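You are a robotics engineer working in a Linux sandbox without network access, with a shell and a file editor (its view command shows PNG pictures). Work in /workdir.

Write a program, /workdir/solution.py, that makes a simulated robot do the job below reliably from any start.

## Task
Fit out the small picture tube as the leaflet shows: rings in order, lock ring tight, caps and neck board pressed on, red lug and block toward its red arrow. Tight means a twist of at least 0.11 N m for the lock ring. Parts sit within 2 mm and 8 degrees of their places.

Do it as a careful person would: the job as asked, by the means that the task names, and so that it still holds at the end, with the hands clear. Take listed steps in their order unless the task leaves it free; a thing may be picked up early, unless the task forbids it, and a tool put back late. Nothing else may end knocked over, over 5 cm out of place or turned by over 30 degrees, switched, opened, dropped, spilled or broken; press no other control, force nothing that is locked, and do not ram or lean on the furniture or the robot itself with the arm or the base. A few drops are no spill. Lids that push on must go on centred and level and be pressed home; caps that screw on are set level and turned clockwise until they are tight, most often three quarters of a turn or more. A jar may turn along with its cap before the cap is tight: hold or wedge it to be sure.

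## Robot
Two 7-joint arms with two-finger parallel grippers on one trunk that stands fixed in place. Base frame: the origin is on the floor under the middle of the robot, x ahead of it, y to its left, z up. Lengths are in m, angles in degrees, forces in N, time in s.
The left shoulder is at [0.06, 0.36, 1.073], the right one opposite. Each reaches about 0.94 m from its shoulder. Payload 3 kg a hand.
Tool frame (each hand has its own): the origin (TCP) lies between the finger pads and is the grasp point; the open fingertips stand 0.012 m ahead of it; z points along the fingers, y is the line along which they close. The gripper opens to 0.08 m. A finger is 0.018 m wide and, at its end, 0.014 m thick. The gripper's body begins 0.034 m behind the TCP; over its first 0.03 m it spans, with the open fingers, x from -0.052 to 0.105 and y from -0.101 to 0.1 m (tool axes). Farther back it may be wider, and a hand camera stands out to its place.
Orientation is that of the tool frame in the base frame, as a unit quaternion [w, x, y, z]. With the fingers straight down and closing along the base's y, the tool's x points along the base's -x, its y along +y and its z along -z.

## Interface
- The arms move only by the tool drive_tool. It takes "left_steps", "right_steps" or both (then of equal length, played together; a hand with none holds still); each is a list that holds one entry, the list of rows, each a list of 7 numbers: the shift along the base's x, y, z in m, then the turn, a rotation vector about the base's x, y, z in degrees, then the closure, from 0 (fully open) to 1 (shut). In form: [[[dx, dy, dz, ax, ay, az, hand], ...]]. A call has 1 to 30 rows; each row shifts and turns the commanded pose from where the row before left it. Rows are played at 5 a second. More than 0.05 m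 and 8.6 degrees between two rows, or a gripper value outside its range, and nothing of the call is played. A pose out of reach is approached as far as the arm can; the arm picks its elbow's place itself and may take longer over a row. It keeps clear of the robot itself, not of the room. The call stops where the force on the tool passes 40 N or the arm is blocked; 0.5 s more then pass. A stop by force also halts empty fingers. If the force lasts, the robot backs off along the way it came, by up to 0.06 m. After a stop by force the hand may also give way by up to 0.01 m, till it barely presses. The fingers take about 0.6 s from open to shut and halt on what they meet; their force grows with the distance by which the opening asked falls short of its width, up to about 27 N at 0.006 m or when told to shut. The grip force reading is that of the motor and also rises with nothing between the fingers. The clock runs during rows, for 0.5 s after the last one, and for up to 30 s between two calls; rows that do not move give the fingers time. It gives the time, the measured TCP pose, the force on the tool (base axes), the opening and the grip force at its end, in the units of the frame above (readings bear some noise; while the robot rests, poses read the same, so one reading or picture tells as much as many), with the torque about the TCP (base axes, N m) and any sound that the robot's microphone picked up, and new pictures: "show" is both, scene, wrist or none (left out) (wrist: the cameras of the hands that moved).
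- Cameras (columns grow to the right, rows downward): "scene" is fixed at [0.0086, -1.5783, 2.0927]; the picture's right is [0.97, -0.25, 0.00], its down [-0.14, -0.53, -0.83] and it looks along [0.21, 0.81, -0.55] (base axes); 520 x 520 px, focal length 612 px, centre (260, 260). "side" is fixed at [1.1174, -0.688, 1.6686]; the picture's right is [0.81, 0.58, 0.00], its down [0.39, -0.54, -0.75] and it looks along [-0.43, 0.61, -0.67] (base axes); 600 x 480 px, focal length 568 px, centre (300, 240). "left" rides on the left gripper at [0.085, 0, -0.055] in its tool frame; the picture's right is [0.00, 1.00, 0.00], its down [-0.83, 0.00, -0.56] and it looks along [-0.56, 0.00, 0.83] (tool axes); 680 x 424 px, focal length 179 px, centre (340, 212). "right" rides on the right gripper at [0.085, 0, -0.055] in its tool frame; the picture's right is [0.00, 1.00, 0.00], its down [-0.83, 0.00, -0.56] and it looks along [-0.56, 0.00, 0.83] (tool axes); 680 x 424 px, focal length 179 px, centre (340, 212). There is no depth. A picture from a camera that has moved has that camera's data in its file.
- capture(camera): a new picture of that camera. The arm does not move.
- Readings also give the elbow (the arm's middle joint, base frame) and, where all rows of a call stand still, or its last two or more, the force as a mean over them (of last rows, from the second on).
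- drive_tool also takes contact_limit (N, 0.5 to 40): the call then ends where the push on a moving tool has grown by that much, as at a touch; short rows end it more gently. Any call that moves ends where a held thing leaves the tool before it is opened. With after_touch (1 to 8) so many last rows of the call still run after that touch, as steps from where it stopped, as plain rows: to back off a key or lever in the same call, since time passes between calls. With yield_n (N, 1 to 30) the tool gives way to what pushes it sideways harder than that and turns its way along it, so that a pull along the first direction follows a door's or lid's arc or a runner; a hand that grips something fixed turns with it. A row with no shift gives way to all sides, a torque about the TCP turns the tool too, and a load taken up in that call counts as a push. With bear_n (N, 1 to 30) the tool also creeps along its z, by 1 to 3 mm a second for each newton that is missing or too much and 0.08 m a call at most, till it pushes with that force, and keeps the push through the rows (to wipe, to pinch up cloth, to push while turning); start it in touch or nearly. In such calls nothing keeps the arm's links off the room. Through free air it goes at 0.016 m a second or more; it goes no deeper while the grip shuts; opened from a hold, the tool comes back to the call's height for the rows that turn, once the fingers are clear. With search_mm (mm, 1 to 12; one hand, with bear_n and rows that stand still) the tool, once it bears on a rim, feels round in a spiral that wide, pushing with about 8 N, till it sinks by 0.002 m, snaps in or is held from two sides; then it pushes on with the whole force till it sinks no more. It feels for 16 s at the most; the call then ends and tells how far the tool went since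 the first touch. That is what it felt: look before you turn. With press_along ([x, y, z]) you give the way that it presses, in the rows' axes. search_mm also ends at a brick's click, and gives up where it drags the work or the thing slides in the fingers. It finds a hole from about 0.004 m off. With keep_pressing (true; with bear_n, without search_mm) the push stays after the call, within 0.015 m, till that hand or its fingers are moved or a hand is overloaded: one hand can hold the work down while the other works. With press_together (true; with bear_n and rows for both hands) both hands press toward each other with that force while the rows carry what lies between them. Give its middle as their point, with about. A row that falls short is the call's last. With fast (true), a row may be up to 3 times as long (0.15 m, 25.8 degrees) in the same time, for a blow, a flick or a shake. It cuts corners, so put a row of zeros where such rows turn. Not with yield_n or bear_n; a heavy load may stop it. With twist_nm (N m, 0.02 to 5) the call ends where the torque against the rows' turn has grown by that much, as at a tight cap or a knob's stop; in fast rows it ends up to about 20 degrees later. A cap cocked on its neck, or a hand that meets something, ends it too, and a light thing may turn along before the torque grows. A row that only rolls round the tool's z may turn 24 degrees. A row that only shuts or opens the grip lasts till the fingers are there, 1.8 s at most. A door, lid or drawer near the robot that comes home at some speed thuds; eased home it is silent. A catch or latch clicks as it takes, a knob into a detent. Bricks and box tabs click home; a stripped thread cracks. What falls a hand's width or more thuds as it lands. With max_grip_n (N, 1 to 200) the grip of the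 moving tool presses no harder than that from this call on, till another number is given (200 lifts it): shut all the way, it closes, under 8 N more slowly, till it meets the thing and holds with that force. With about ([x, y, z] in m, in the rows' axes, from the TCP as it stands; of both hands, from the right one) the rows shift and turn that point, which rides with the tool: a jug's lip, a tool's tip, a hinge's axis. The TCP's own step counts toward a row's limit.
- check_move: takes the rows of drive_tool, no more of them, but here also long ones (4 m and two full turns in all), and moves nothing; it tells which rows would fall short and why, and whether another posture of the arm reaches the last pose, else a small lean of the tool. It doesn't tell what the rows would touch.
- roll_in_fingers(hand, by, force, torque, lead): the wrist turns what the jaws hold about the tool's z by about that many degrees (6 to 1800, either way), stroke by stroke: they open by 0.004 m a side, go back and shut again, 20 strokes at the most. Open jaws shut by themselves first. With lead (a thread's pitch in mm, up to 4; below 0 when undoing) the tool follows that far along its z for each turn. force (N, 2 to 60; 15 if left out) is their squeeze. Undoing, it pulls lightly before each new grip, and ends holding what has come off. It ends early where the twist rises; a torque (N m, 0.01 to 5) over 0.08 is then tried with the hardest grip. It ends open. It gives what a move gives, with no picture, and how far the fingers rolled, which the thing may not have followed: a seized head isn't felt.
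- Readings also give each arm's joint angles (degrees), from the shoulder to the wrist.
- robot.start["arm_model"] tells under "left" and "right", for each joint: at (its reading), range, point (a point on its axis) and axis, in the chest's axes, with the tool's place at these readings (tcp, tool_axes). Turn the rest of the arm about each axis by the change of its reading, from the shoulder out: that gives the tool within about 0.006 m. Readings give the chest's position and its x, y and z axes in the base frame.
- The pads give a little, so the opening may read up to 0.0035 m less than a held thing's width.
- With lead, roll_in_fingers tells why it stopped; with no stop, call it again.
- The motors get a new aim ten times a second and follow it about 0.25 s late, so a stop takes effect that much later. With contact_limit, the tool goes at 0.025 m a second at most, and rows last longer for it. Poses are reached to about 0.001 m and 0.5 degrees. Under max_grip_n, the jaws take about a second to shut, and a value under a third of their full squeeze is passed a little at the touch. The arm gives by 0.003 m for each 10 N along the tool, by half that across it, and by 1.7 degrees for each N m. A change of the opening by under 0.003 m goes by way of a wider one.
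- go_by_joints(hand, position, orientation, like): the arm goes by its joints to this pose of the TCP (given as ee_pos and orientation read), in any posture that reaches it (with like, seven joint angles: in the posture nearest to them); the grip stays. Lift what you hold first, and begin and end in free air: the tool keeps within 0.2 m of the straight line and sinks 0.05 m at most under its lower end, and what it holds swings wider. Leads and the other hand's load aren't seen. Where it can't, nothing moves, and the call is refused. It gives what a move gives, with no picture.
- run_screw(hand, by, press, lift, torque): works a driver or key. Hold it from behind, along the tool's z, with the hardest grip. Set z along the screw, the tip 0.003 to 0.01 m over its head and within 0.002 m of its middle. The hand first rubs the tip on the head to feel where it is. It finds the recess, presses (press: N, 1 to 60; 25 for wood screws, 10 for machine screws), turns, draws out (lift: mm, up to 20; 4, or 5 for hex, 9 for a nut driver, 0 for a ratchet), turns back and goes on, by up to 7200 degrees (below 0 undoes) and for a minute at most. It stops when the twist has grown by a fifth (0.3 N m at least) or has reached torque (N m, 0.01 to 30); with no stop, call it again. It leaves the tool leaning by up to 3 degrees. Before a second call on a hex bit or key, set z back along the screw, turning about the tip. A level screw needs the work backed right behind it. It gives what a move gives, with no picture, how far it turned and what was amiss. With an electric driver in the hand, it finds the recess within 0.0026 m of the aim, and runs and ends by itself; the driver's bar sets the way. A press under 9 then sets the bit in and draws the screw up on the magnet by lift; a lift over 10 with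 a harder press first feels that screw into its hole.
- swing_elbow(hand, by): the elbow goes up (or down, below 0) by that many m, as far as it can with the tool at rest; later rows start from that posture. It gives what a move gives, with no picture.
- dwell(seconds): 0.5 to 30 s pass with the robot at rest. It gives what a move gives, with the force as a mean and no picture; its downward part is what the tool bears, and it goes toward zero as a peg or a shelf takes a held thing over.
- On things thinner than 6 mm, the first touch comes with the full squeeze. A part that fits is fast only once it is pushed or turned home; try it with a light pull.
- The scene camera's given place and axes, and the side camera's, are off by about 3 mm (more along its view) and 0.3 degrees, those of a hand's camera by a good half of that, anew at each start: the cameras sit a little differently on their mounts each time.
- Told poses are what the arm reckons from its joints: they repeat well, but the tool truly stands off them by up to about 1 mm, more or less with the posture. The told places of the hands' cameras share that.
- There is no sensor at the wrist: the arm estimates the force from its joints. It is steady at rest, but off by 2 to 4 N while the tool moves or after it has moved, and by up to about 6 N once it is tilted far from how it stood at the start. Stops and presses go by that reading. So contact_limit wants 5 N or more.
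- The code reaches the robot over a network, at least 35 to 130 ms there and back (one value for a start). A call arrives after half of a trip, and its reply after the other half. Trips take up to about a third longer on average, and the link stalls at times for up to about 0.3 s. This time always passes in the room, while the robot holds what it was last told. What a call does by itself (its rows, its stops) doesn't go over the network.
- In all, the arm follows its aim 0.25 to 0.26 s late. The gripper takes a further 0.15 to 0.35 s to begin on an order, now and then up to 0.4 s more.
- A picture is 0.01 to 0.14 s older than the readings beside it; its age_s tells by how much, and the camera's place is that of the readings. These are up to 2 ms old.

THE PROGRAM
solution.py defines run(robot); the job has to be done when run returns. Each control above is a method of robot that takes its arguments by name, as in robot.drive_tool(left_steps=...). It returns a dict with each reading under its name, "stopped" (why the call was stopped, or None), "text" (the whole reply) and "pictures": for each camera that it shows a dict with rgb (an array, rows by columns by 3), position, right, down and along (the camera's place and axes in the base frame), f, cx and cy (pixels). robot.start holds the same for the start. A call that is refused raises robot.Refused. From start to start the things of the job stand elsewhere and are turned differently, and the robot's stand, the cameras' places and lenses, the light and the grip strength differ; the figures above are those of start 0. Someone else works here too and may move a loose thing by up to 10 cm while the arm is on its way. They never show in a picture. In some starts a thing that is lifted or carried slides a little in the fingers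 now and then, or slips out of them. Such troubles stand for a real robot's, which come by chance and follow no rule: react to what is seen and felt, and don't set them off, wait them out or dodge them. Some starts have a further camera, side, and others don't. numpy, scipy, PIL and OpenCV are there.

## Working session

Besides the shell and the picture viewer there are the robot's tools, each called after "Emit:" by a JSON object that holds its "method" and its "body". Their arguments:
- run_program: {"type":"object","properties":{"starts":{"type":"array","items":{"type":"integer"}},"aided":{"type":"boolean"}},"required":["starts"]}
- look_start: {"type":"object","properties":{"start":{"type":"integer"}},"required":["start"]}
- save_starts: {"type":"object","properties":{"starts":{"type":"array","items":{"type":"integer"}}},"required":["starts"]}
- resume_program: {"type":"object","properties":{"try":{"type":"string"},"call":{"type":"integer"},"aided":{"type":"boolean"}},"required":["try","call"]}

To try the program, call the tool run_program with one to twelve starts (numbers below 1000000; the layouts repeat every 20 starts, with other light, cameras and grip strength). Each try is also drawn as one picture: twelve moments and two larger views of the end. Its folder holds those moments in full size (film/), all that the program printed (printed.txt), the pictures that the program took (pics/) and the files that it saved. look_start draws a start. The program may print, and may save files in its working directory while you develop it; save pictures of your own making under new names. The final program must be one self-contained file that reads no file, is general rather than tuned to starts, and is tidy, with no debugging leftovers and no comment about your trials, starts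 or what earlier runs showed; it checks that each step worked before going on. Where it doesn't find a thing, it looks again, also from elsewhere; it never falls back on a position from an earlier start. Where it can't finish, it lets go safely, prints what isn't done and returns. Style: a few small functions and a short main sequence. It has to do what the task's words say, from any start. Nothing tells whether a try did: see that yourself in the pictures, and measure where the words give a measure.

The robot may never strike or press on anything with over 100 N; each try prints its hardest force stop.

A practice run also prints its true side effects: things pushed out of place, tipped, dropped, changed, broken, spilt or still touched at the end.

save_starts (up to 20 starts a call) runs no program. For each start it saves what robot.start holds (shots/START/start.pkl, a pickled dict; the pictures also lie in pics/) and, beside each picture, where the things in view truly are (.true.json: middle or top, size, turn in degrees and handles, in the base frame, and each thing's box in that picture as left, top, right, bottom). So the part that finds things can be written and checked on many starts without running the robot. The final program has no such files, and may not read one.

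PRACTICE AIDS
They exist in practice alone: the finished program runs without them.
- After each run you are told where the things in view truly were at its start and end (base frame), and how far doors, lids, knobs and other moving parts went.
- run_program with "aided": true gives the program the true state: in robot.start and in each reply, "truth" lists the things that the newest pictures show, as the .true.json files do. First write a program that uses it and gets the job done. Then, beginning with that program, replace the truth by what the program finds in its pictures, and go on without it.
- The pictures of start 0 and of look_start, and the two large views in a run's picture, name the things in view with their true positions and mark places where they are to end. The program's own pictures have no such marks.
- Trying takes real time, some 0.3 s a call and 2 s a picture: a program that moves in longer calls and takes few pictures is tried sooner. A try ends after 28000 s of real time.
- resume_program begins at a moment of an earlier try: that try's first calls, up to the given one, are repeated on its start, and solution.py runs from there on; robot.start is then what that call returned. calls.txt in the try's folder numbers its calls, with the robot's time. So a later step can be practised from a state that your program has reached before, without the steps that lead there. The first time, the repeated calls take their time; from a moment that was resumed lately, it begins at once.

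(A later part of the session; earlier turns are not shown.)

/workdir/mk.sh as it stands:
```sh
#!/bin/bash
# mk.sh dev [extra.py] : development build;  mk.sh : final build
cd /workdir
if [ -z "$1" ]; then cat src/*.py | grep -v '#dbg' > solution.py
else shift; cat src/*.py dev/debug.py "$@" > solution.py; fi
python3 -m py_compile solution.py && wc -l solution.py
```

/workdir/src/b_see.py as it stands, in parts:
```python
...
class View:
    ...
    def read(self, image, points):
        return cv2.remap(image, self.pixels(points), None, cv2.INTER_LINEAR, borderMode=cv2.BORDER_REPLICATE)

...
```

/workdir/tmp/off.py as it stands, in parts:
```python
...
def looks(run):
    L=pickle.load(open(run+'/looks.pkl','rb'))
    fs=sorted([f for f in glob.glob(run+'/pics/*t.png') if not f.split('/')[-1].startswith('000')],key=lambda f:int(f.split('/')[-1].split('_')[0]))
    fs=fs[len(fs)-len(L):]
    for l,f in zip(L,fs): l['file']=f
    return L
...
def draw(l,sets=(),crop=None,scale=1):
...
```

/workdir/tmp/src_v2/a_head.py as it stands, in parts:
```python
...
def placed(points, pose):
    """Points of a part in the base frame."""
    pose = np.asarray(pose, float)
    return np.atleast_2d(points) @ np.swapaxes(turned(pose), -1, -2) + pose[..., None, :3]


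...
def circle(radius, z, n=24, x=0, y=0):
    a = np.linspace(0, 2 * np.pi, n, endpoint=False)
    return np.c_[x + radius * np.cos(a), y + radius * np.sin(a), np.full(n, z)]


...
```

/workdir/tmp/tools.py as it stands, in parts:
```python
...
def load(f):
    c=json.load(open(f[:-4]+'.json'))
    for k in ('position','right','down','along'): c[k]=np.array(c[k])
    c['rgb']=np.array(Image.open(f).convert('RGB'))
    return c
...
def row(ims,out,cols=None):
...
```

```bash
cd /workdir; cat src/g_steps.py src/h_main.py
```

```text
# ---------------------------------------------------------------- the steps

def sight_neck(job, view):
    """Corrects the tube's place by where the view shows the top of its neck and, once it is on, the yoke's rim."""
    cues, edges = (NECK_TOP_CUES, NECK_RIM) if job.loose("yoke") else (YOKE_RIM_CUES, NECK_RIM + YOKE_RIM)
    pose, match = search(colour_score([view], cues), job.tube.pose, (0.01, 0.01, 0, 0, 0), (0.002, 0.002, 1, 1, 1))
    pose, score = search(edge_score([view], edges), pose, (0.002, 0.002, 0, 0, 0), (0.001, 0.001, 1, 1, 1))
    debug_fit("neck %s %.2f" % ((pose - job.tube.pose)[:2], match), "tube", pose, score)  #dbg
    if match + score < 0.55:
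        raise Trouble("the neck isn't where it was")
    job.move_tube(pose)


def look_past(way, target, distance):
    """A view with the held part that far short of the target, so that the camera sees past it."""
    hand, pose = way.hand, backed(combined(target, way.hold), distance)
    if np.linalg.norm((pose - hand.aim)[:2]) > distance + 0.015:
        carry(way, pose)
    hand.go(np.r_[hand.aim[:2], pose[2:]], pose)
    return hand.look()


def snap_on(way, rise, force):
    """Lowers the held part from that far over its target, presses it home, and tells whether it snapped."""
    hand, seat = way.hand, combined(way.target, way.hold)
    hand.settle(moved(seat, up=rise))
    hand.feel(seat, 5)
    log("down", hand.pose - hand.unwound(seat), hand.read("ft_force"))  #dbg
    snapped = "snap" in hand.reply["text"] or hand.press(force)
    log("pressed", snapped, hand.pose - hand.unwound(seat), hand.read("ft_force"))  #dbg
    return snapped


def sight_coil(way):
    """Corrects the hold by how the coil hangs in the fingers."""
    edges = [(inner - way.hold[:3], outer - way.hold[:3]) for inner, outer in EDGES["coil"]]
    score, tool = edge_score([way.hand.look()], edges), way.hand.pose
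    handle, best = search(score, level(tool), (0.004, 0.004, 0.004, 1, 10), (0.001, 0.001, 0.001, 1, 0.5))
    log("coil in hand", handle - tool, "%.2f" % best)  #dbg
    if best < 0.15:
        raise Trouble("the coil hangs askew")
    way.hold = seen_from(np.r_[placed(-way.hold[:3], handle)[0], handle[3:]], tool)


def hardest_post(job):
    return max(min(effort(job, hand, combined(all_round(job.on_tube(CAP_SEAT, post), 7.5), hold), 0.028).min()
                   for hand in job.hands for _, hold in GRIPS["cap"][0]) for post in POSTS)


def draw_nearer(job, way):
    """Slides the tube a little toward the robot, by the seated coil's handle, if that brings a far post within reach."""
    way.part.pose, way.part.fitted = way.target, True
    there, shift, before = job.tube.pose, -0.035 * turned(way.target)[:, 0], hardest_post(job)
    if before < 3 or shift[0] > -0.025:
        return
    job.move_tube(moved(there, shift))
    loose = np.array([part.pose[:3] for part in job.parts if not part.fitted and part is not job.tube])
    log("nearer", before, hardest_post(job), crowding(loose, 0.01, [job.tube]))  #dbg
    if hardest_post(job) + crowding(loose, 0.01, [job.tube]) < before - 2:
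        way.target = way.part.pose
        way.hand.drive(between(way.hand.aim, moved(way.hand.aim, shift), 0.004))
    else:
        job.move_tube(there)


def fit_coil(job):
    way = take(job, lambda: plan(job, job.loose("coil")[0], all_round(job.on_tube(COIL_SEAT), 180)))
    carry(way, moved(combined(way.target, way.hold), up=0.05))
    sight_coil(way)
    seat = combined(way.target, way.hold)
    way.hand.settle(moved(seat, up=0.026))
    if not way.hand.lower(seat[2] - 0.001, 0.005):
        raise Trouble("the coil doesn't go over the pins")
    log("coil down", way.hand.pose - way.hand.unwound(seat), way.hand.read("ft_force"))  #dbg
    draw_nearer(job, way)
    release(job)
    score = edge_score([measure_tube(job)], EDGES["coil"])
    pose, best = search(score, way.part.pose, (0.004, 0.004, 0.01, 1, 4), (0.002, 0.002, 0.002, 1, 1))
    log("coil seated", pose - way.part.pose, best)  #dbg


def sight_pin(view, target):
    """The target pose, moved onto the pin that the view shows in the coil's eyelet."""
    pose, score = search(edge_score([view], [rim(0.009, -0.0005), rim(0.003, PIN_TOP - CAP_SEAT, n=12)]),
                         target, (0.005, 0.005, 0, 0, 0), (0.001, 0.001, 1, 1, 1))
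    log("pin", (pose - target)[:2], "%.2f" % score)  #dbg
    if score < 0.12:
        raise Trouble("the post isn't where it was")
    return pose


def plan_lying(job, cap):
    """A way to stand a cap up or, if no hand can as it lies, to turn it so that one can."""
    way = plan(job, cap, level(cap.pose)[None], "cap to tip")
    if way.cost < 4:
        return way
    turned_caps = all_round(level(cap.pose))
    costs = np.min([effort(job, hand, combined(turned_caps, hold), way.width + FINGER_ROOM, cap)
                    for hand in job.hands for _, hold in GRIPS["cap to tip"][0]], 0)
    turning = plan(job, cap, turned_caps[costs < costs.min() + 0.5], "cap to turn")
    return turning if 2 * costs.min() + 2 < way.cost else way


def next_cap(job):
    """The next move of a cap: one that lies is stood up, and one that no hand can take to a post goes onto a peg."""
    caps = job.loose("cap")
    for cap in caps:
        if cap.pose[4]:
            return plan_lying(job, cap)
    posts = [job.on_tube(CAP_SEAT, post) for post in POSTS]
    posts = [post for post in posts if all(np.linalg.norm((post - part.pose)[:3]) > 0.03 for part in job.parts)]
    ways = [[plan(job, cap, all_round(post, 7.5)) for post in posts] for cap in caps]
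    pairings = [[row[k] for row, k in zip(ways, order)] for order in itertools.permutations(range(len(posts)))]
    way = min(min(pairings, key=lambda pairs: sum(way.cost for way in pairs)), key=lambda way: way.cost)
    if way.cost > 6 and way.part.pose[2] < PEG_TOP:
        middle = min(job.pegs(), key=lambda peg: max(apart(peg.pose[:3], hand.shoulder) for hand in job.hands))
        return plan(job, way.part, all_round(np.r_[middle.pose[:2], PEG_TOP, 0, 0]))
    return way


def stand_up(job, way):
    """Tips the held cap most of the way upright, a little back from where it lay; it settles on its mouth."""
    way.target = moved(way.target, -0.018 * turned(way.target)[:, 0])
    poses = combined(all_round(way.target), hold_at(0.0125, 20 if way.hold[4] < 0 else -45, inset=TIPS))
    pose = poses[effort(job, way.hand, poses, way.width + FINGER_ROOM, way.part).argmin()]
    carry(way, moved(pose, up=0.025))
    set_down(job, pose)


def fit_cap(job):
    for _ in range(10):
        way = take(job, lambda: next_cap(job))
        if way.grip == "cap to tip":
            stand_up(job, way)
        elif way.target[2] != CAP_SEAT:
            set_down(job, combined(way.target, way.hold))
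        else:
            for _ in range(2):
                way.target = sight_pin(look_past(way, moved(way.target, up=0.035), PEEK), way.target)
                if snap_on(way, 0.018, 24):
                    return release(job)
            break
    raise Trouble("the cap didn't snap on")


def fit_yoke(job):
    way = take(job, lambda: plan(job, job.loose("yoke")[0], job.on_tube(YOKE_SEAT)[None]))
    sight_neck(job, look_past(way, job.on_tube(NECK_TOP + 0.012), 0.065))
    way.target = job.on_tube(YOKE_SEAT)
    way.hand.settle(combined(job.on_tube(NECK_TOP + 0.012), way.hold))
    if not way.hand.lower(YOKE_SEAT + way.hold[2] - 0.001, 0.005):
        raise Trouble("the yoke doesn't go down the neck")
    log("yoke down", way.hand.pose - way.hand.unwound(combined(way.target, way.hold)), way.hand.read("ft_force"))  #dbg
    release(job)


def next_ring(job, colour, height):
    """The next move of a ring of that colour: one that is off its peg goes back onto a free one first."""
    rings = [part for part in job.parts if part.kind in RINGS and not part.fitted]
    free = [peg.pose for peg in job.pegs() if not any(on_peg(ring) and apart(ring.pose, peg.pose) < 0.02 for ring in rings)]
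    return min((plan(job, ring, all_round(job.on_tube(height))) if on_peg(ring) else
                plan(job, ring, all_round(min(free, key=lambda peg: apart(peg, ring.pose))), "stray ring")
                for ring in job.loose(colour)), key=lambda way: way.cost)


def take_ring(job, colour, height):
    for _ in range(4):
        way = take(job, lambda: next_ring(job, colour, height))
        if way.grip != "stray ring":
            min(job.pegs(), key=lambda peg: apart(peg.pose, way.part.pose)).pose[:2] = way.part.pose[:2]
            return way
        set_down(job, combined(way.target, way.hold))
    raise Trouble("the ring doesn't go back onto its peg")


def thread_on(job, colour, height):
    """Picks a ring up and lowers it round the neck and the yoke's sleeve to the height."""
    way = take_ring(job, colour, height)
    hand, over = way.hand, np.r_[way.target[:2], NECK_TOP + 0.012, way.target[3:]]
    view = look_past(way, over, 0)
    ring, score = search(edge_score([view], EDGES[colour]), moved(over, (hand.pose - hand.aim)[:3]),
                         (0.003, 0.002, 0, 0, 0), (0.001, 0.001, 1, 1, 1))
    log("ring in hand", (seen_from(ring, hand.pose) - way.hold)[:3], "%.2f" % score)  #dbg
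    way.hold = np.r_[seen_from(ring, hand.pose)[:2], way.hold[2:]]
    sight_neck(job, view)
    way.target[:2] = job.tube.pose[:2]
    hand.settle(combined(np.r_[way.target[:2], over[2:]], way.hold))
    if not hand.lower(height + way.hold[2], SLEEVE_TOP - 0.003 - height):
        raise Trouble("the ring doesn't go onto the sleeve")
    log("ring down", hand.pose - hand.unwound(combined(way.target, way.hold)), hand.read("ft_force"))  #dbg
    return way


def fit_ring(job, colour):
    """Puts a ring on and feels with the fingertips that it lies on the stack."""
    seat = COLLAR_TOP + RING_THICKNESS * sum(part.fitted and part.kind in RINGS for part in job.parts)
    way = thread_on(job, colour, max(1.103, seat + 0.009))
    hand, way.target[2] = way.hand, seat
    release(job)
    touch = np.r_[hand.aim[:2], seat + RING_THICKNESS + 0.015, hand.aim[3:]]
    hand.grip(0.034)
    hand.feel(moved(touch, up=-0.002), 6, 0.003)
    log("tamped", hand.pose[2] - touch[2], hand.read("ft_force"))  #dbg
    if hand.pose[2] > touch[2] + 0.005:
        raise Trouble("the ring is stuck on the sleeve")


def fit_lock_ring(job):
    thread_on(job, "black", LOCK_REST)
    release(job)


def sight_lug(job):
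    """Finds how far the yoke's lug is turned; it is looked at from its own side, where the arrow lies apart from it."""
    for turn in (0, -70, 70, -140, 140):
        guess = moved(job.on_tube(YOKE_SEAT), yaw=job.lug + turn)
        pose, score = best_yaw([overlook(job, placed((0, -0.11, 0), guess)[0])], LUG, guess, 39)
        debug_fit("lug", "yoke", pose, score)  #dbg
        if score > 0.2:
            job.lug = wrap(pose[3] - job.tube.pose[3])
            return
    raise Trouble("the lug isn't to be seen")


def reach_lock_ring(job, way):
    """Brings the open hand down round the lock ring."""
    way.target[:2] = job.tube.pose[:2]
    pose = combined(way.target, way.hold)
    way.hand.closure = 1 - 0.055 / 0.08
    way.hand.travel(moved(pose, up=0.06))
    way.hand.settle(moved(pose, up=0.02))
    if way.hand.feel(pose, 8) and way.hand.pose[2] > pose[2] + 0.003:
        raise Trouble("the fingers don't get round the lock ring")


def orbit(way, turn):
    """Turns the hand about the neck."""
    start, way.target = way.target, moved(way.target, yaw=turn)
    if way.hand.drive(combined(between(start, way.target), way.hold)):
        raise Trouble("the hand met something")


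def tighten(job):
    """One hand turns the lock ring, which slips in its light grip once tight; the other stops the lug and feels the twist."""
    measure_tube(job)
    sight_lug(job)
    sight_neck(job, overlook(job, job.tube.pose, plan_tightening(job).hand))
    way = plan_tightening(job)
    hand, helper = way.hand, job.other(way.hand)
    log("tightening", hand.name, "%.1f" % way.cost, combined(way.target, way.hold), way.sweep, way.stop, way.swing)  #dbg
    hand.park()
    helper.closure = 1
    clear = moved(way.stop, -0.025 * turned(level(way.stop))[:, 0], 0.01)
    helper.travel(clear)
    helper.settle(clear)
    helper.feel(way.stop)
    log("stop", helper.pose - helper.unwound(way.stop), helper.read("ft_force"))  #dbg
    reach_lock_ring(job, way)
    for stroke in range(2000 // way.sweep):
        hand.grip(0, force=20 if stroke * way.sweep < 1400 else 200)
        orbit(way, -way.sweep)
        loaded = helper.force()
        log("   ", hand.read("ft_force"), hand.read("finger_gap"), debug_truth(hand, "lock", "yoke", "tube"))  #dbg
        hand.grip(0.055)
        twist = (loaded - helper.force()) @ turned(way.stop)[:, 1] * LUG_RADIUS
        log("stroke", "%.2f" % twist)  #dbg
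        if twist > 0.2:
            break
        orbit(way, way.sweep)
    hand.park()
    helper.go(clear)
    job.lug -= way.swing
    if twist <= 0.2:
        raise Trouble("the lock ring doesn't get tight")


def align_lug(job):
    """Turns the yoke, by its tight lock ring, till the lug points to the arrow."""
    for _ in range(5):
        measure_tube(job)
        sight_lug(job)
        if abs(job.lug) < 3:
            return
        way, turn = plan_tightening(job), -job.lug
        strokes = int(abs(turn) // way.sweep) + 1
        way.target = moved(way.target, yaw=-way.sweep / 2 - turn / strokes / 2)
        sight_neck(job, overlook(job, job.tube.pose, way.hand))
        reach_lock_ring(job, way)
        for stroke in range(strokes):
            if stroke:
                orbit(way, -turn / strokes)
            way.hand.grip(0)
            orbit(way, turn / strokes)
            way.hand.grip(0.055)
            job.lug += turn / strokes
    raise Trouble("the lug doesn't stay toward the arrow")


def fit_board(job):
    way = take(job, lambda: plan(job, job.loose("board")[0], job.on_tube(NECK_TOP)[None]))
    for _ in range(3):
        sight_neck(job, look_past(way, job.on_tube(NECK_TOP + 0.05), 0.055))
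        way.target = job.on_tube(NECK_TOP - 0.014)
        if snap_on(way, 0.022, 25):
            return release(job)
    raise Trouble("the neck board didn't snap on")


# ---------------------------------------------------------------- the job

STEPS = [("finding the parts", survey), ("the coil", fit_coil), *[("a cap", fit_cap)] * 4, ("the yoke", fit_yoke),
         *[(f"a {colour} ring", partial(fit_ring, colour=colour)) for colour in RING_ORDER],
         ("the lock ring", fit_lock_ring), ("tightening the lock ring", tighten),
         ("turning the lug to the arrow", align_lug), ("the neck board", fit_board)]


def attempt(job, name, step):
    """Does a step, starting afresh after trouble, and tells whether it got done."""
    for job.troubles in range(5):
        log("=====", name); DBG.tag = name  #dbg
        try:
            if job.troubles:
                start_afresh(job)
            step(job)
            return True
        except Trouble as trouble:
            print(f"Trouble with {name}: {trouble}.")
            log("TROUBLE", name, trouble)  #dbg
    return False


def run(robot):
    job = Job(robot)
    DBG.job = job  #dbg
    to_do = list(itertools.dropwhile(lambda step: attempt(job, *step), STEPS))
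    try:
        let_go(job)
    except Trouble as trouble:
        print(f"The hands may not be clear: {trouble}.")
    print("Not done: " + ", ".join(name for name, _ in to_do) + "." if to_do else "All done.")
```

```bash
cd /workdir; ls runs | tail -8; cat tmp/lg.sh; cat dev/drop.py; cat dev/debug.py
```

```text
020_start10
020_start16
020_start3
020_start7
021_start13
021_start15
021_start18
021_start4
#!/bin/bash
# lg.sh RUN START [grep -v pattern]
grep -v -E "${3:-spot|fits}" /workdir/runs/$(printf %03d $1)_start$2/log.txt | sed -E 's/ +/ /g; s/\[ /[/g; s/ \]/]/g; s/ \| true z//; s/(-?)0\.0+e\+00/0/g' | cut -c1-${W:-170}

RNG = np.random.default_rng()
_carry = carry
def carry(way, pose):
    if DBG.drop and way.grip is None:
        DBG.drop = False
        hand = way.hand
        up = RNG.uniform(0.03, 0.12) if RNG.random() < 0.7 else 0.22
        hand.go(moved(hand.aim, up=up - 0.02))
        hand.closure = 1 - (way.width + 0.006) / 0.08
        hand.drive(between(hand.aim, moved(hand.aim, RNG.uniform(-0.01, 0.01, 3), up=0.03), 0.01))
        hand.call("dwell", seconds=1.5)
        log("DROPPED from", up + 0.025, way.part.pose, [(t["centre"], t["tilt"]) for t in (hand.look(), DBG.truth)[1] if NAMES[way.part.kind] in t["name"] and (way.part.kind not in RINGS or t["tilt"] or abs(t["centre"][2] - 0.921) > 0.0025)])
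        raise Trouble("dropped on purpose")
    _carry(way, pose)

def armed(step):
    def go(job):
        if not job.troubles: DBG.drop = True
        step(job)
    return go

def ring_test(k):
    def go(job):
        ring = [p for p in job.parts if p.kind in RINGS][k]
        job.loose = lambda kind: [ring]
        way = take_ring(job, ring.kind, 1.103)
        if DBG.drop: carry(way, None)
        way.hand.look()
        way.target = way.part.pose
        set_down(job, grasp_pose(way))
        ring.disturbed = False
    return go

def board_test(job):
    way = take(job, lambda: plan(job, job.loose("board")[0], job.on_tube(NECK_TOP)[None]))
    if DBG.drop: carry(way, None)
    way.target = way.part.pose
    set_down(job, grasp_pose(way))

def attempt2(job, name, step, n=3):
    for job.troubles in range(n):
        log("=====", name); DBG.tag = name
        try:
            if job.troubles: start_afresh(job)
            step(job); log("OK", name)
            return True
        except Trouble as trouble:
            log("TROUBLE", name, trouble)
    log("FAILED", name)
    try: let_go(job)
    except Trouble: pass

def run(robot):
    job = DBG.job = Job(robot); DBG.drop = False
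    attempt2(job, "survey", survey)
    if job.tube.pose[0] > 0.68:
        for k in range(9): attempt2(job, "ring %d" % k, armed(ring_test(k)))
    else:
        for name, step in [("coil", fit_coil)] + [("cap", fit_cap)] * 3 + [("yoke", fit_yoke), ("board", board_test)]:
            attempt2(job, name, armed(step))
    let_go(job)


import pickle, time, os
np.set_printoptions(precision=4, suppress=True, linewidth=200)
DBG = SimpleNamespace(truth=[], looks=[], tag="", t0=time.time(), clock=0, calls=0, joints=[])
SKIP = ('clock', 'left_', 'right_', 'chest', 'left joints', 'right joints', 'stops so far')
LOG = open("log.txt", "w")
def log(*a):
    print("[%d %.0f]" % (DBG.calls, DBG.clock), *a, file=LOG, flush=True)
def debug_look(hand, r):
    DBG.calls += 1
    DBG.truth = r.get("truth") or []
    DBG.looks.append(dict(call=DBG.calls, hand=hand.name, tag=DBG.tag, pose=hand.pose, gap=hand.read("finger_gap"), place=hand.at(hand.camera),
                          own=[hand.at(c) for c in in_view(hand.read("finger_gap"))], truth=DBG.truth))
    way = DBG.job.way
    ts = [t for t in DBG.truth if way and way.hand is hand and NAMES[way.part.kind] in t["name"]]
    if ts:
        t = min(ts, key=lambda t: np.linalg.norm(hand.pose[:3] - t["centre"]))
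        pose = hand.pose * (1, 1, 1, 1, 0) - (0, 0, 0, way.hold[3], 0)
        log("inhand", ((t["centre"] - pose[:3]) @ turned(pose) + way.hold[:3]) * 1000, "tilt", t["tilt"], "yaw %.0f" % wrap(t["yaw"] - pose[3], 180), hand.read("finger_gap"))
    pickle.dump(DBG.looks, open("looks.pkl", "wb")); pickle.dump(DBG.joints, open("joints.pkl", "wb"))
def debug_reply(hand, control, arguments):
    r = hand.reply
    DBG.clock = r["clock"]; DBG.calls += 1
    DBG.joints.append((DBG.calls, hand.name, hand.pose, hand.read("joint angles"), hand.read("elbow")))
    ex = [x.replace("the force on the tool changed by as much as was asked", "touch").split("; the commanded")[0][:200] for x in r["text"].split("\n") if not x.startswith(SKIP)]
    if control == "go_by_joints": ex.append("BY JOINTS %s -> %s" % (DBG.joints[-2][3], DBG.joints[-1][3]))
    if ex and control != "dwell": log("  >>", hand.name[0], "|".join(ex), hand.pose, hand.read("ft_force"))
NAMES = {"tube": "tube", "coil": "coil", "yoke": "yoke", "board": "neck", "cap": "cap", "grey": "spacer", "black": "lock", "purple": "magnet", "green": "magnet", "blue": "magnet"}
def debug_fit(how, kind, pose, score):
    ts = [t for t in DBG.truth if NAMES[kind] in t["name"]]
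    e = ""
    if ts:
        t = min(ts, key=lambda t: np.linalg.norm(pose[:2] - t["centre"][:2]))
        e = "err %s yaw %.0f z %.3f tilt %s" % (((pose[:2] - t["centre"][:2]) * 1000).round(1), wrap(pose[3] - t["yaw"], 180), t["centre"][2], t["tilt"])
    log(how, kind, pose, "%.2f" % score, e)
def debug_fits(fits):
    log("   fits", ["%.3f/%d:%.2f" % (p[2], p[4], s) for p, s in fits])
def debug_truth(hand, *names):
    if "truth" not in hand.robot.start: return ""
    hand.look()
    return [(t["centre"], t["yaw"]) for n in names for t in DBG.truth if n in t["name"]]
```

```bash
cd /workdir; ./mk.sh; cp solution.py tmp/final_v3.py
```

```text
1240 solution.py
```

```bash
cd /workdir; W=150 tmp/lg.sh 21 13 'spot|fits|fine|top |way |inhand|touch' | head -120
```

```text
[0 0] ===== survey
[13 16] tube tube [0.542 0.1578 0.9 40.9062 0.] 0.12 err [-29. -6.2] yaw -52 z 1.031 tilt 0
[18 20] tube tube [0.5718 0.1645 0.9 92.5938 0.] 0.34 err [0.8 0.5] yaw -0 z 1.031 tilt 0
[18 20] arrow 0.8607436
[34 44] OK survey
[34 44] ===== coil
[47 63] took [0.0003 -0.0009 0.0004 -0.1399 -0.0148] 0.0236
[50 66] >> l heard: thud [0.5608 0.6451 1.1842 -87.0623 10.0635] [0. 0.3 -2.6]
[53 70] DROPPED from 0.245 [0.565 0.5253 0.908 -87.0938 0.] [([0.566, 0.525, 0.92], 0)]
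[53 70] TROUBLE coil dropped on purpose
[53 70] ===== coil
[65 86] tube tube [0.5718 0.1644 0.9 272.9688 0.] 0.34 err [0.8 0.4] yaw -0 z 1.031 tilt 0
[81 106] took [-0.0001 -0.0005 -0.0002 -0.0387 0.064] 0.0236
[87 114] coil in hand [0.0003 0.0002 -0. -0.4062 -11.5676] 0.23
[91 120] coil down [0.0001 0.0003 0.0001 -0.0981 0.123] [-3.7 0.2 4.]
[98 130] tube tube [0.5718 0.1646 0.9 273.6562 0.] 0.36 err [0.8 0.6] yaw 1 z 1.031 tilt 0
[98 130] coil seated [-0.0001 0.0008 0.0002 -0.625 -0.0625] 0.16755332
[98 130] OK coil
[98 130] ===== cap
[130 199] took [-0.0002 -0.0003 0.0004 0.148 -0.1438] 0.015
[133 203] >> l heard: thud [0.4391 -0.1676 1.1717 -209.852 -30.1438] [0.5 -0.3 -1.4]
[136 206] DROPPED from 0.245 [0.4427 -0.1713 0.9 0. 0.] [([0.438, -0.234, 0.908], 0), ([0.44, -0.17, 0.908], 0), ([0.708, -0.18, 0.908], 87), ([0.705,
[136 206] TROUBLE cap dropped on purpose
[136 206] ===== cap
[148 223] tube tube [0.572 0.1644 0.9 273.6562 0.] 0.35 err [1. 0.4] yaw 1 z 1.031 tilt 0
[172 267] took [0. -0.0002 0.0006 0.2242 -0.0976] 0.015
[179 276] pin [-0.0007 0.0022] 0.36
[183 280] down [-0.0003 -0.0007 0.0109 -0.2642 0.0446] [0.1 0.4 -0.8]
[184 283] pressed True [-0.0019 -0.0012 0.0003 0.045 -0.7603] [1.8 1.8 0.4]
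[186 285] OK cap
[186 285] ===== cap
[200 307] mouth [np.float32(0.5348936), np.float32(0.43792966)]
[216 329] took [-0.0003 0.0003 -0.0005 -0.0362 0.023] 0.0146
[242 374] mouth [np.float32(0.45044416), np.float32(0.92304826)]
[258 397] TROUBLE cap the fingers came down on something
[258 397] ===== cap
[268 412] tube tube [0.572 0.1644 0.9 273.0312 0.] 0.35 err [1. 0.4] yaw 0 z 1.031 tilt 0
[283 431] TROUBLE cap the fingers came down on something
[283 431] ===== cap
[289 445] >> r BY JOINTS [106.9 43.9 -153.2 117.6 18.3 102.2 -25.6] -> [-24.3 -36.6 -1.5 118.7 -0.7 97.8 -2.] [0.3597 -0.5102 1.3031 -23.6533 -0.047] 
[295 453] tube tube [0.5719 0.1645 0.9 273.5 0.] 0.36 err [0.9 0.5] yaw 0 z 1.031 tilt 0
[309 474] TROUBLE cap the fingers came down on something
[309 474] FAILED cap
[314 482] ===== cap
[327 498] TROUBLE cap the fingers came down on something
[327 498] ===== cap
[337 513] tube tube [0.5716 0.1644 0.9 272.875 0.] 0.36 err [0.6 0.4] yaw -0 z 1.031 tilt 0
[353 533] TROUBLE cap the fingers came down on something
[353 533] ===== cap
[363 546] tube tube [0.5721 0.1646 0.9 272.6562 0.] 0.36 err [1.1 0.6] yaw -0 z 1.031 tilt 0
[379 566] TROUBLE cap the fingers came down on something
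[379 566] FAILED cap
[384 574] ===== yoke
[400 592] took [-0.0002 0.0003 -0.0011 -0.2377 -0.1236] 0.0274
[406 598] DROPPED from 0.0662106616122633 [0.5668 0.5674 0.908 -88.3125 0.] [([0.549, 0.566, 0.955], 0)]
[406 598] TROUBLE yoke dropped on purpose
[406 598] ===== yoke
[418 615] tube tube [0.572 0.1644 0.9 272.9688 0.] 0.36 err [1. 0.4] yaw -0 z 1.031 tilt 0
[444 652] took [-0.0004 -0. -0.0006 -0.3411 0.0951] 0.0274
[451 661] neck [-0.009 -0.0051] 0.56 tube [0.563 0.1593 0.9 272.9688 0.] 0.20 err [-8. -4.7] yaw -0 z 1.031 tilt 0
[457 677] yoke down [0.0086 0.0053 -0.0003 -0.5137 -0.2594] [-2.3 1.4 -3.]
[459 680] OK yoke
[459 680] ===== board
[470 693] took [-0.0002 -0.0001 -0.0005 0.2388 -0.5724] 0.0291
[473 697] >> l heard: thud [0.5592 0.4632 1.2008 3.437 -0.2255] [-0.4 0.9 -2.1]
[476 700] DROPPED from 0.245 [0.5689 0.4653 0.908 -86.6875 0.] [([0.567, 0.466, 0.923], 0)]
[476 700] TROUBLE board dropped on purpose
[476 700] ===== board
[488 718] tube tube [0.5713 0.1644 0.9 272.8125 0.] 0.37 err [0.3 0.4] yaw -0 z 1.031 tilt 0
[506 740] took [0.0006 0.0007 -0.0005 -0.1988 -0.3467] 0.0291
[513 748] OK board
```

```bash
cd /workdir; W=190 tmp/lg.sh 21 18 'spot|fits|fine|top |way |inhand|touch|tube tube|down|pressed|pin|took' | head -70
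```

```text
[0 0] ===== survey
[13 16] arrow 0.82969886
[30 40] OK survey
[30 40] ===== coil
[49 65] DROPPED from 0.062595461347865 [0.6208 0.5399 0.908 -84.5625 0.] [([0.62, 0.541, 0.92], 0)]
[49 65] TROUBLE coil dropped on purpose
[49 65] ===== coil
[83 109] coil in hand [0.0002 -0.0007 0.0001 -0.3125 -10.5177] 0.29
[93 124] coil seated [0.0001 0.0003 0.0003 -0.1875 0.1875] 0.2588198
[93 124] OK coil
[93 124] ===== cap
[109 156] >> l heard: thud [0.6437 -0.176 1.1774 -194.9405 -29.9415] [-1.6 -2. 0.2]
[112 159] DROPPED from 0.245 [0.6502 -0.1837 0.908 0. 0.] [([0.65, -0.181, 0.916], 0), ([0.663, -0.242, 0.908], 0), ([0.508, -0.112, 0.908], 0), ([0.545, -0.27, 0.908], 0)]
[112 159] TROUBLE cap dropped on purpose
[112 159] ===== cap
[164 250] OK cap
[164 250] ===== cap
[181 284] >> l heard: thud [0.6525 -0.183 1.1742 -194.7887 -29.9062] [-1.9 -0.4 -0.3]
[184 287] DROPPED from 0.245 [0.6497 -0.1826 0.908 0. 0.] [([0.653, -0.184, 0.916], 0), ([0.663, -0.242, 0.908], 0), ([0.707, 0.352, 0.977], 0), ([0.545, -0.27, 0.908], 0)]
[184 287] TROUBLE cap dropped on purpose
[184 287] ===== cap
[232 364] OK cap
[232 364] ===== cap
[251 392] >> r heard: thud [0.6659 -0.2303 1.1818 120.2695 -37.136] [-0.7 -0.5 1.2]
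[254 395] DROPPED from 0.245 [0.6626 -0.2417 0.9 0. 0.] [([0.727, 0.114, 0.977], 0), ([0.665, -0.239, 0.908], 0), ([0.707, 0.352, 0.977], 0), ([0.545, -0.27, 0.908], 0)]
[254 395] TROUBLE cap dropped on purpose
[254 395] ===== cap
[299 461] OK cap
[299 461] ===== yoke
[324 494] >> l heard: thud [0.6208 0.5849 1.2384 -143.3143 -44.9412] [-1.8 -2. -0.8]
[327 497] DROPPED from 0.245 [0.6203 0.5823 0.908 -83.0625 0.] [([0.616, 0.586, 0.955], 0)]
[327 497] TROUBLE yoke dropped on purpose
[327 497] ===== yoke
[368 545] neck [0.0004 0.0004] 0.87 tube [0.6225 0.2246 0.9 -85.1875 0.] 0.62 err [0.5 -0.4] yaw -0 z 1.031 tilt 0
[375 557] OK yoke
[375 557] ===== board
[391 579] >> l heard: thud [0.6174 0.4719 1.2009 6.1885 0.3369] [-1. -0.4 -1.8]
[394 582] DROPPED from 0.245 [0.6262 0.481 0.908 -83.9062 0.] []
[394 582] TROUBLE board dropped on purpose
[394 582] ===== board
[429 628] OK board
```

```bash
cd /workdir; W=210 tmp/lg.sh 21 13 'spot|fits' | awk -F'[][ ]' '$2>=186 && $2<=330'; cat tmp/off.py; cat tmp/tools.py
```

```text
[186 285] OK cap
[186 285] ===== cap
[186 285] way cap left 0.3 [0.7066 -0.1769 0.9199 150. -30.] [0.6602 0.2912 0.9879 423.6562 -30.]
[194 301] fine cap [0.7073 -0.1801 0.9 4.6875 90.] 0.61 err [-0.7 -0.1] yaw 90 z 0.908 tilt 87
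[200 307] mouth [np.float32(0.5348936), np.float32(0.43792966)]
[200 307] way cap right 0.6 [0.7065 -0.1802 0.9172 184.6875 -20.] [0.7081 -0.1798 0.9172 379.6875 -20.]
[211 323] fine cap [0.7075 -0.1791 0.9 8.4375 90.] 0.56 err [-0.5 0.9] yaw -87 z 0.908 tilt 87
[216 329] took [-0.0003 0.0003 -0.0005 -0.0362 0.023] 0.0146
[225 345] way cap left 0.3 [0.7053 -0.1791 0.9199 514.6875 -30.] [0.6602 0.2912 0.9879 423.6562 -30.]
[236 368] fine cap [0.7053 -0.183 0.9 20.625 90.] 0.64 err [0.3 -0.] yaw 84 z 0.908 tilt 87
[242 374] mouth [np.float32(0.45044416), np.float32(0.92304826)]
[242 374] way cap right 2.8 [0.701 -0.1847 0.9158 380.625 20.] [0.701 -0.1847 0.9158 380.625 20.]
[253 392] fine cap [0.7047 -0.1827 0.9 17.8125 90.] 0.72 err [-0.3 0.3] yaw 81 z 0.908 tilt 87
[257 396] >> r stopped in row 6 (right hand): touch [0.6998 -0.1839 0.9227 17.5675 19.8834] [1.9 -0.4 0.3]
[258 397] >> r stopped in row 2 (right hand): touch [0.6996 -0.1836 0.9228 17.755 20.0518] [-0.1 -0.6 2.]
[258 397] TROUBLE cap the fingers came down on something
[258 397] ===== cap
[268 412] tube tube [0.572 0.1644 0.9 273.0312 0.] 0.35 err [1. 0.4] yaw 0 z 1.031 tilt 0
[268 412] way cap right 3.0 [0.7003 -0.1841 0.9158 377.8125 20.] [0.7003 -0.1841 0.9158 377.8125 20.]
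[279 426] fine cap [0.7042 -0.1829 0.9 18.2812 90.] 0.73 err [-0.8 0.1] yaw 81 z 0.908 tilt 87
[282 430] >> r stopped in row 6 (right hand): touch [0.6998 -0.1849 0.9227 17.8495 19.9548] [0.6 -0.9 1.9]
[283 431] >> r stopped in row 2 (right hand): touch [0.7 -0.184 0.9227 18.367 20.0557] [0.8 -0.7 -0.4]
[283 431] TROUBLE cap the fingers came down on something
[283 431] ===== cap
[289 445] >> r BY JOINTS [106.9 43.9 -153.2 117.6 18.3 102.2 -25.6] -> [-24.3 -36.6 -1.5 118.7 -0.7 97.8 -2.] [0.3597 -0.5102 1.3031 -23.6533 -0.047] [1.2 0.5 -1.1]
[295 453] tube tube [0.5719 0.1645 0.9 273.5 0.] 0.36 err [0.9 0.5] yaw 0 z 1.031 tilt 0
[295 453] way cap right 3.9 [0.6998 -0.1843 0.9158 378.2812 20.] [0.6998 -0.1843 0.9158 378.2812 20.]
[306 470] fine cap [0.7042 -0.1824 0.9 20.1562 90.] 0.70 err [-0.8 0.6] yaw 83 z 0.908 tilt 87
[308 473] >> r stopped in row 6 (right hand): touch [0.6992 -0.1836 0.923 20.1378 19.9697] [1. -0.4 1.]
[309 474] >> r stopped in row 2 (right hand): touch [0.6995 -0.1834 0.923 20.1378 19.9697] [-0.4 -0.8 0.6]
[309 474] TROUBLE cap the fingers came down on something
[309 474] FAILED cap
[314 482] ===== cap
[314 482] way cap right 2.7 [0.6999 -0.184 0.9158 380.1562 20.] [0.6999 -0.184 0.9158 380.1562 20.]
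[322 492] fine cap [0.7051 -0.1823 0.9 19.2188 90.] 0.70 err [0.1 0.7] yaw 82 z 0.908 tilt 87
[326 497] >> r stopped in row 6 (right hand): touch [0.7011 -0.1836 0.9228 19.5051 19.9868] [1.3 0.5 0.7]
[327 498] >> r stopped in row 2 (right hand): touch [0.7007 -0.1837 0.9228 19.2684 19.9934] [-0.2 0.4 1.8]
[327 498] TROUBLE cap the fingers came down on something
[327 498] ===== cap
import sys,pickle,glob,time,json; sys.path.insert(0,'/workdir/tmp')
from PIL import Image, ImageDraw
exec(''.join(l for f in sorted(glob.glob('/workdir/src/*.py')) for l in open(f) if '#dbg' not in l))
from tools import load,row,top,proj
np.set_printoptions(precision=4,suppress=True,linewidth=200)
NAMES = {"tube": "tube", "coil": "coil", "yoke": "yoke", "board": "neck", "cap": "cap", "grey": "spacer", "black": "lock", "purple": "magnet", "green": "magnet", "blue": "magnet"}
def looks(run):
    L=pickle.load(open(run+'/looks.pkl','rb'))
    fs=sorted([f for f in glob.glob(run+'/pics/*t.png') if not f.split('/')[-1].startswith('000')],key=lambda f:int(f.split('/')[-1].split('_')[0]))
    fs=fs[len(fs)-len(L):]
    for l,f in zip(L,fs): l['file']=f
    return L
def mkview(l):
    return View(load(l['file']),l['place'],l['own'])
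def draw(l,sets=(),crop=None,scale=1):
    c=load(l['file']); c['position']=l['place']
    im=Image.fromarray(c['rgb'])
    if crop is None: crop=(0,0,680,424)
    elif len(crop)==2:
        u,v=proj(c,np.array(crop[0])); r=crop[1]; crop=(int(u-r),int(v-r),int(u+r),int(v+r))
    im=im.crop(crop); im=im.resize((int(im.width*scale),int(im.height*scale)),Image.BICUBIC); d=ImageDraw.Draw(im)
    for P,col in zip(sets,['cyan','yellow','magenta','lime']*9):
        for u,v in (proj(c,P)-crop[:2])*scale: d.ellipse([u-1,v-1,u+1,v+1],fill=col)
    d.text((2,2),l['file'].split('/')[-3][4:]+' '+l['file'].split('/')[-1][:5]+' '+l['tag'],fill='yellow')
    return im
import json, numpy as np, cv2, glob
from PIL import Image, ImageDraw
def load(f):
    c=json.load(open(f[:-4]+'.json'))
    for k in ('position','right','down','along'): c[k]=np.array(c[k])
    c['rgb']=np.array(Image.open(f).convert('RGB'))
    return c
def proj(c,P):
    d=np.asarray(P)-c['position']; z=d@c['along']
    return np.stack([c['cx']+c['f']*(d@c['right'])/z, c['cy']+c['f']*(d@c['down'])/z],-1)
def rect(c,o,u,v,ur,vr,s=4,tick=10,gain=1.0,off=0.5):
    """plane o+u*a+v*b, a,b in mm; v is up"""
    a=np.arange(ur[0],ur[1],1/s); b=np.arange(vr[1],vr[0],-1/s)
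    P=np.array(o)+a[None,:,None]*np.array(u)/1000+b[:,None,None]*np.array(v)/1000
    q=(proj(c,P)-off).astype(np.float32)
    im=cv2.remap(c['rgb'],q[...,0],q[...,1],cv2.INTER_CUBIC)
    im=Image.fromarray(np.clip(im*gain,0,255).astype(np.uint8)); d=ImageDraw.Draw(im,'RGBA')
    for t in range(int(np.ceil(ur[0]/tick))*tick,int(ur[1]),tick):
        x=(t-ur[0])*s; d.line([x,0,x,im.height],fill=(0,255,255,60)); d.text((x+1,im.height-11),str(t),fill=(255,255,0))
    for t in range(int(np.ceil(vr[0]/tick))*tick,int(vr[1]),tick):
        y=(vr[1]-t)*s; d.line([0,y,im.width,y],fill=(0,255,255,60)); d.text((0,y-10),str(t),fill=(255,255,0))
    return im
def side(c,xy,ur,vr,**k):
    d=np.array(xy)-c['position'][:2]; d/=np.linalg.norm(d)
    return rect(c,[xy[0],xy[1],0],[d[1],-d[0],0],[0,0,1],ur,vr,**k)
def top(c,xyz,yaw,ur,vr,**k):
    a=np.radians(yaw)
    return rect(c,xyz,[np.cos(a),np.sin(a),0],[-np.sin(a),np.cos(a),0],ur,vr,**k)
def row(ims,out,cols=None):
    cols=cols or len(ims)
    rows=[ims[i:i+cols] for i in range(0,len(ims),cols)]
    M=Image.new('RGB',(max(sum(i.width for i in r) for r in rows),sum(max(i.height for i in r) for r in rows))); y=0
    for r in rows:
        x=0
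        for i in r: M.paste(i,(x,y)); x+=i.width
        y+=max(i.height for i in r)
    M.save(out)
```

```bash
cd /workdir; W=230 tmp/lg.sh 21 13 'spot|fits' | awk -F'[][ ]' '$2>=440 && $2<=460'; ls runs/021_start13 runs/021_start13/pics | head -30; cat tmp/n2.py
```

```text
[444 652] took [-0.0004 -0. -0.0006 -0.3411 0.0951] 0.0274
[451 661] inhand [0.6828 -4.7364 48.6] tilt 0 yaw -1 0.0274
[451 661] neck [-0.009 -0.0051] 0.56 tube [0.563 0.1593 0.9 272.9688 0.] 0.20 err [-8. -4.7] yaw -0 z 1.031 tilt 0
[455 667] >> l stopped in row 14 (left hand): touch [0.5636 0.1599 1.1985 -57.2488 -44.7189] [0.5 2.2 -1.7]
[456 676] >> l the left tool went since the first touch: [0.008, 0.0046, -0.0723] [0.5715 0.1646 1.1258 -56.6924 -45.4532] [-1.7 2.7 0.4]
[457 677] >> l stopped in row 5 (left hand): touch [0.5716 0.1646 1.1017 -57.5449 -45.2594] [-2.3 1.4 -3.]
[457 677] yoke down [0.0086 0.0053 -0.0003 -0.5137 -0.2594] [-2.3 1.4 -3.]
[459 680] OK yoke
[459 680] ===== board
[459 680] way board left 0.1 [0.5668 0.4657 0.94 2.8125 0.] [0.563 0.1593 1.194 362.9688 0.]
runs/021_start13:
calls.txt
film
film.png
joints.pkl
log.txt
looks.pkl
pics
printed.txt
solution.py

runs/021_start13/pics:
000_left.json
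000_left.png
000_right.json
000_right.png
000_scene.json
000_scene.png
000_side.json
000_side.png
009_left.json
009_left.png
015_left.json
015_left.png
020_left.json
020_left.png
030_right.json
030_right.png
040_left.json
040_left.png
src=open('/workdir/tmp/n1.py').read()
exec(src[:src.index('def disc_score')])
S=[s for s in S if 'yoke' not in s[1]['tag']]
V=[mkview(l) for _,l,_,_ in S]
Y=0.122
def A(v,p):
    cues=[("orange",circle(0.041,Y+0.010),circle(0.054,Y,24)),("white",circle(0.0478,Y+0.003,36),circle(0.054,Y,24))]
    return search(colour_score([v],cues),p,(0.012,0.012,0,0,0),(0.002,0.002,1,1,1))
def B(v,p):
    q,s=A(v,p); return search(edge_score([v],[rim(0.0462,Y+0.004,n=48)]),q,(0.002,0.002,0,0,0),(0.001,0.001,1,1,1))
def C(v,p):
    q,s=A(v,p); return search(edge_score([v],[rim(0.0462,Y+0.004,n=48),rim(0.0075,0.261)]),q,(0.003,0.003,0,0,0),(0.001,0.001,1,1,1))
def D(v,p):
    return search(edge_score([v],[rim(0.0462,Y+0.004,n=48),rim(0.0075,0.261)]),p,(0.01,0.01,0,0,0),(0.001,0.001,1,1,1))
def E_(v,p):
    return search(edge_score([v],[rim(0.0462,Y+0.004,n=48),rim(0.049,Y+0.002,n=48),rim(0.0075,0.261)]),p,(0.01,0.01,0,0,0),(0.001,0.001,1,1,1))
for f in (A,B,C,D,E_):
    R=[]
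    for (run,l,p,e),v in zip(S,V):
        q,s=f(v,p); _,s2=f(v,moved(p,(0.02,0.02,0)))
        R.append([*((q-p)[:2]*1000),s,s2])
    R=np.array(R); E=np.hypot(R[:,0],R[:,1]); grp=np.array([hash((run,l['hand'],l['tag'][-4:]=='ring' and 'tight' not in l['tag'])) for run,l,_,_ in S])
    dev=np.array([np.linalg.norm(R[i,:2]-np.median(R[grp==grp[i],:2],0)) for i in range(len(R))])
    print(f.__name__,R[:,:2].mean(0),'mean %.2f dev %.2f'%(E.mean(),dev.mean()),'score',np.percentile(R[:,2],[0,5,50]).round(2),'false',np.percentile(R[:,3],[50,95,100]).round(2),[(S[i][0][4:],S[i][1]['tag'][-9:],R[i].round(1)) for i in np.where(E>2.5)[0]][:6],(E>2.5).sum())
ims=[draw(l,[placed(circle(0.0462,Y+0.004,48),p),placed(circle(0.0075,0.261),p)],(p[:3]+(0,0,0.2),70),3) for run,l,p,e in S[2::14]]
row(ims,'tmp/o.png',4)
```

```bash
cd /workdir; cat > tmp/a1.py <<'E'
exec(open('/workdir/tmp/off.py').read())
L=looks('runs/021_start13')
l=[l for l in L if l['call']==451][0]
p=np.array([0.572,0.1644,0.9,272.97,0]); q=np.array([0.563,0.1593,0.9,272.97,0])
ims=[draw(l,[placed(circle(0.0075,0.261),p),placed(circle(0.0075,0.261),q)],(p[:3]+(0,0,0.262),70),3.5)]
ls=[l for l in L if l['call'] in (247,250,251,252,253,279)]
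print([l['call'] for l in L if 240<l['call']<282])
for l in ls[:2]:
    ims.append(draw(l,[],((0.705,-0.183,0.908),80),3))
row(ims,'tmp/o.png')
E
python3 tmp/a1.py; cat tmp/n1.py | head -30
```

```text
[242, 250, 253, 268, 276, 279]
exec(open('/workdir/tmp/off.py').read())
import re,os
if not os.path.exists('tmp/necks.pkl') or len(sys.argv)>1:
  S=[]
  for run in sorted(glob.glob('runs/0[12][90]_start*')+glob.glob('runs/02[1-9]_start*')):
    if not os.path.exists(run+'/looks.pkl'): continue
    L={l['call']:l for l in looks(run)}
    for line in open(run+'/log.txt'):
        m=re.match(r'\[(\d+) \d+\] neck .*tube \[(.*?)\] ([\d.]+) err \[(.*?)\]',line)
        if m:
            p=np.array(m[2].split(),float); e=np.array(m[4].split(),float); p[:2]-=e/1000
            S.append((run[5:],L[int(m[1])],p,e))
  pickle.dump(S,open('tmp/necks.pkl','wb'))
S=pickle.load(open('tmp/necks.pkl','rb'))
def disc_score(view,ri=0.0066,ro=0.0082,k=2,g=3):
    inside=np.vstack([circle(0.003,0.262,6),circle(ri,0.262,18)]); outside=circle(ro,0.2615,24)
    def score(poses):
        a,b=(view.read(view.rgb,placed(p,poses)) for p in (inside,outside))
        m=a.mean(1,keepdims=True)
        da,db=(np.tanh(g*np.linalg.norm(c-m,axis=2)/(m.mean(2)+25)).mean(1) for c in (a,b))
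        chroma=np.ptp(m[:,0],axis=1)/(m[:,0].mean(1)+25)
        return np.nan_to_num(db-k*da-ramp(chroma,0.2,0.6),nan=-1)
    return score
V=[mkview(l) for _,l,_,_ in S]
for kw in (dict(),dict(ri=0.006,ro=0.008),dict(ri=0.0066,ro=0.0076,k=1.5),dict(k=1),dict(ri=0.007,ro=0.0084,k=1.5)):
    R=[]
    for (run,l,p,e),v in zip(S,V):
        q,s=search(disc_score(v,**kw),p,(0.012,0.012,0,0,0),(0.001,0.001,1,1,1))
        _,s2=search(disc_score(v,**kw),moved(p,(0.03,0.0,0)),(0.012,0.012,0,0,0),(0.002,0.002,1,1,1))
        R.append([*((q-p)[:2]*1000),s,s2])
```

View /workdir/tmp/o.png

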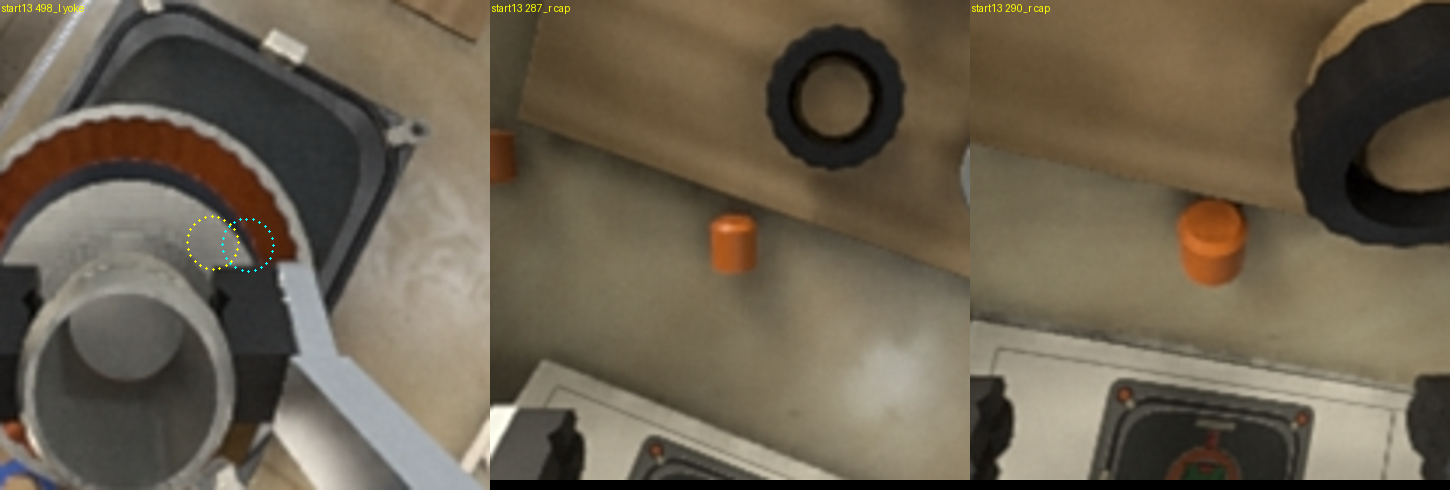

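```bash
cd /workdir; python3 - <<'E'
import json,glob,numpy as np
np.set_printoptions(precision=3,suppress=True,linewidth=200)
for s in range(20):
    T={}
    for f in glob.glob(f'shots/{s}/pics/*.true.json'):
        d=json.load(open(f))
        d=d if isinstance(d,list) else d.get('things',d)
        for t in d: T[t['name']]=t
    if s==0:
        for k,t in T.items(): print(k,{a:b for a,b in t.items() if a not in('name','box')})
    break
E
```

```text
small picture tube {'centre': [0.768, 0.097, 1.031], 'size': [0.274, 0.226, 0.262], 'yaw': 9.0, 'tilt': 0, 'foot_top_z': [0.9, 1.162]}
degaussing coil {'centre': [0.721, 0.412, 0.92], 'size': [0.256, 0.208, 0.027], 'yaw': -90.0, 'tilt': 0, 'foot_top_z': [0.907, 0.934]}
small yoke {'centre': [0.72, 0.454, 0.955], 'size': [0.1, 0.11, 0.095], 'yaw': -90.0, 'tilt': 0, 'foot_top_z': [0.908, 1.003]}
magnet ring {'centre': [0.677, -0.199, 0.919], 'size': [0.058, 0.042, 0.003], 'yaw': 2.0, 'tilt': 0, 'foot_top_z': [0.918, 0.921]}
spacer ring {'centre': [0.813, -0.195, 0.919], 'size': [0.042, 0.042, 0.003], 'yaw': -88.0, 'tilt': 0, 'foot_top_z': [0.918, 0.921]}
push-on cap {'centre': [0.607, -0.388, 0.908], 'size': [0.016, 0.016, 0.017], 'yaw': 90.0, 'tilt': 0, 'foot_top_z': [0.9, 0.917]}
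lock ring {'centre': [0.815, -0.263, 0.923], 'size': [0.043, 0.043, 0.011], 'yaw': -88.0, 'tilt': 0, 'foot_top_z': [0.918, 0.929]}
```

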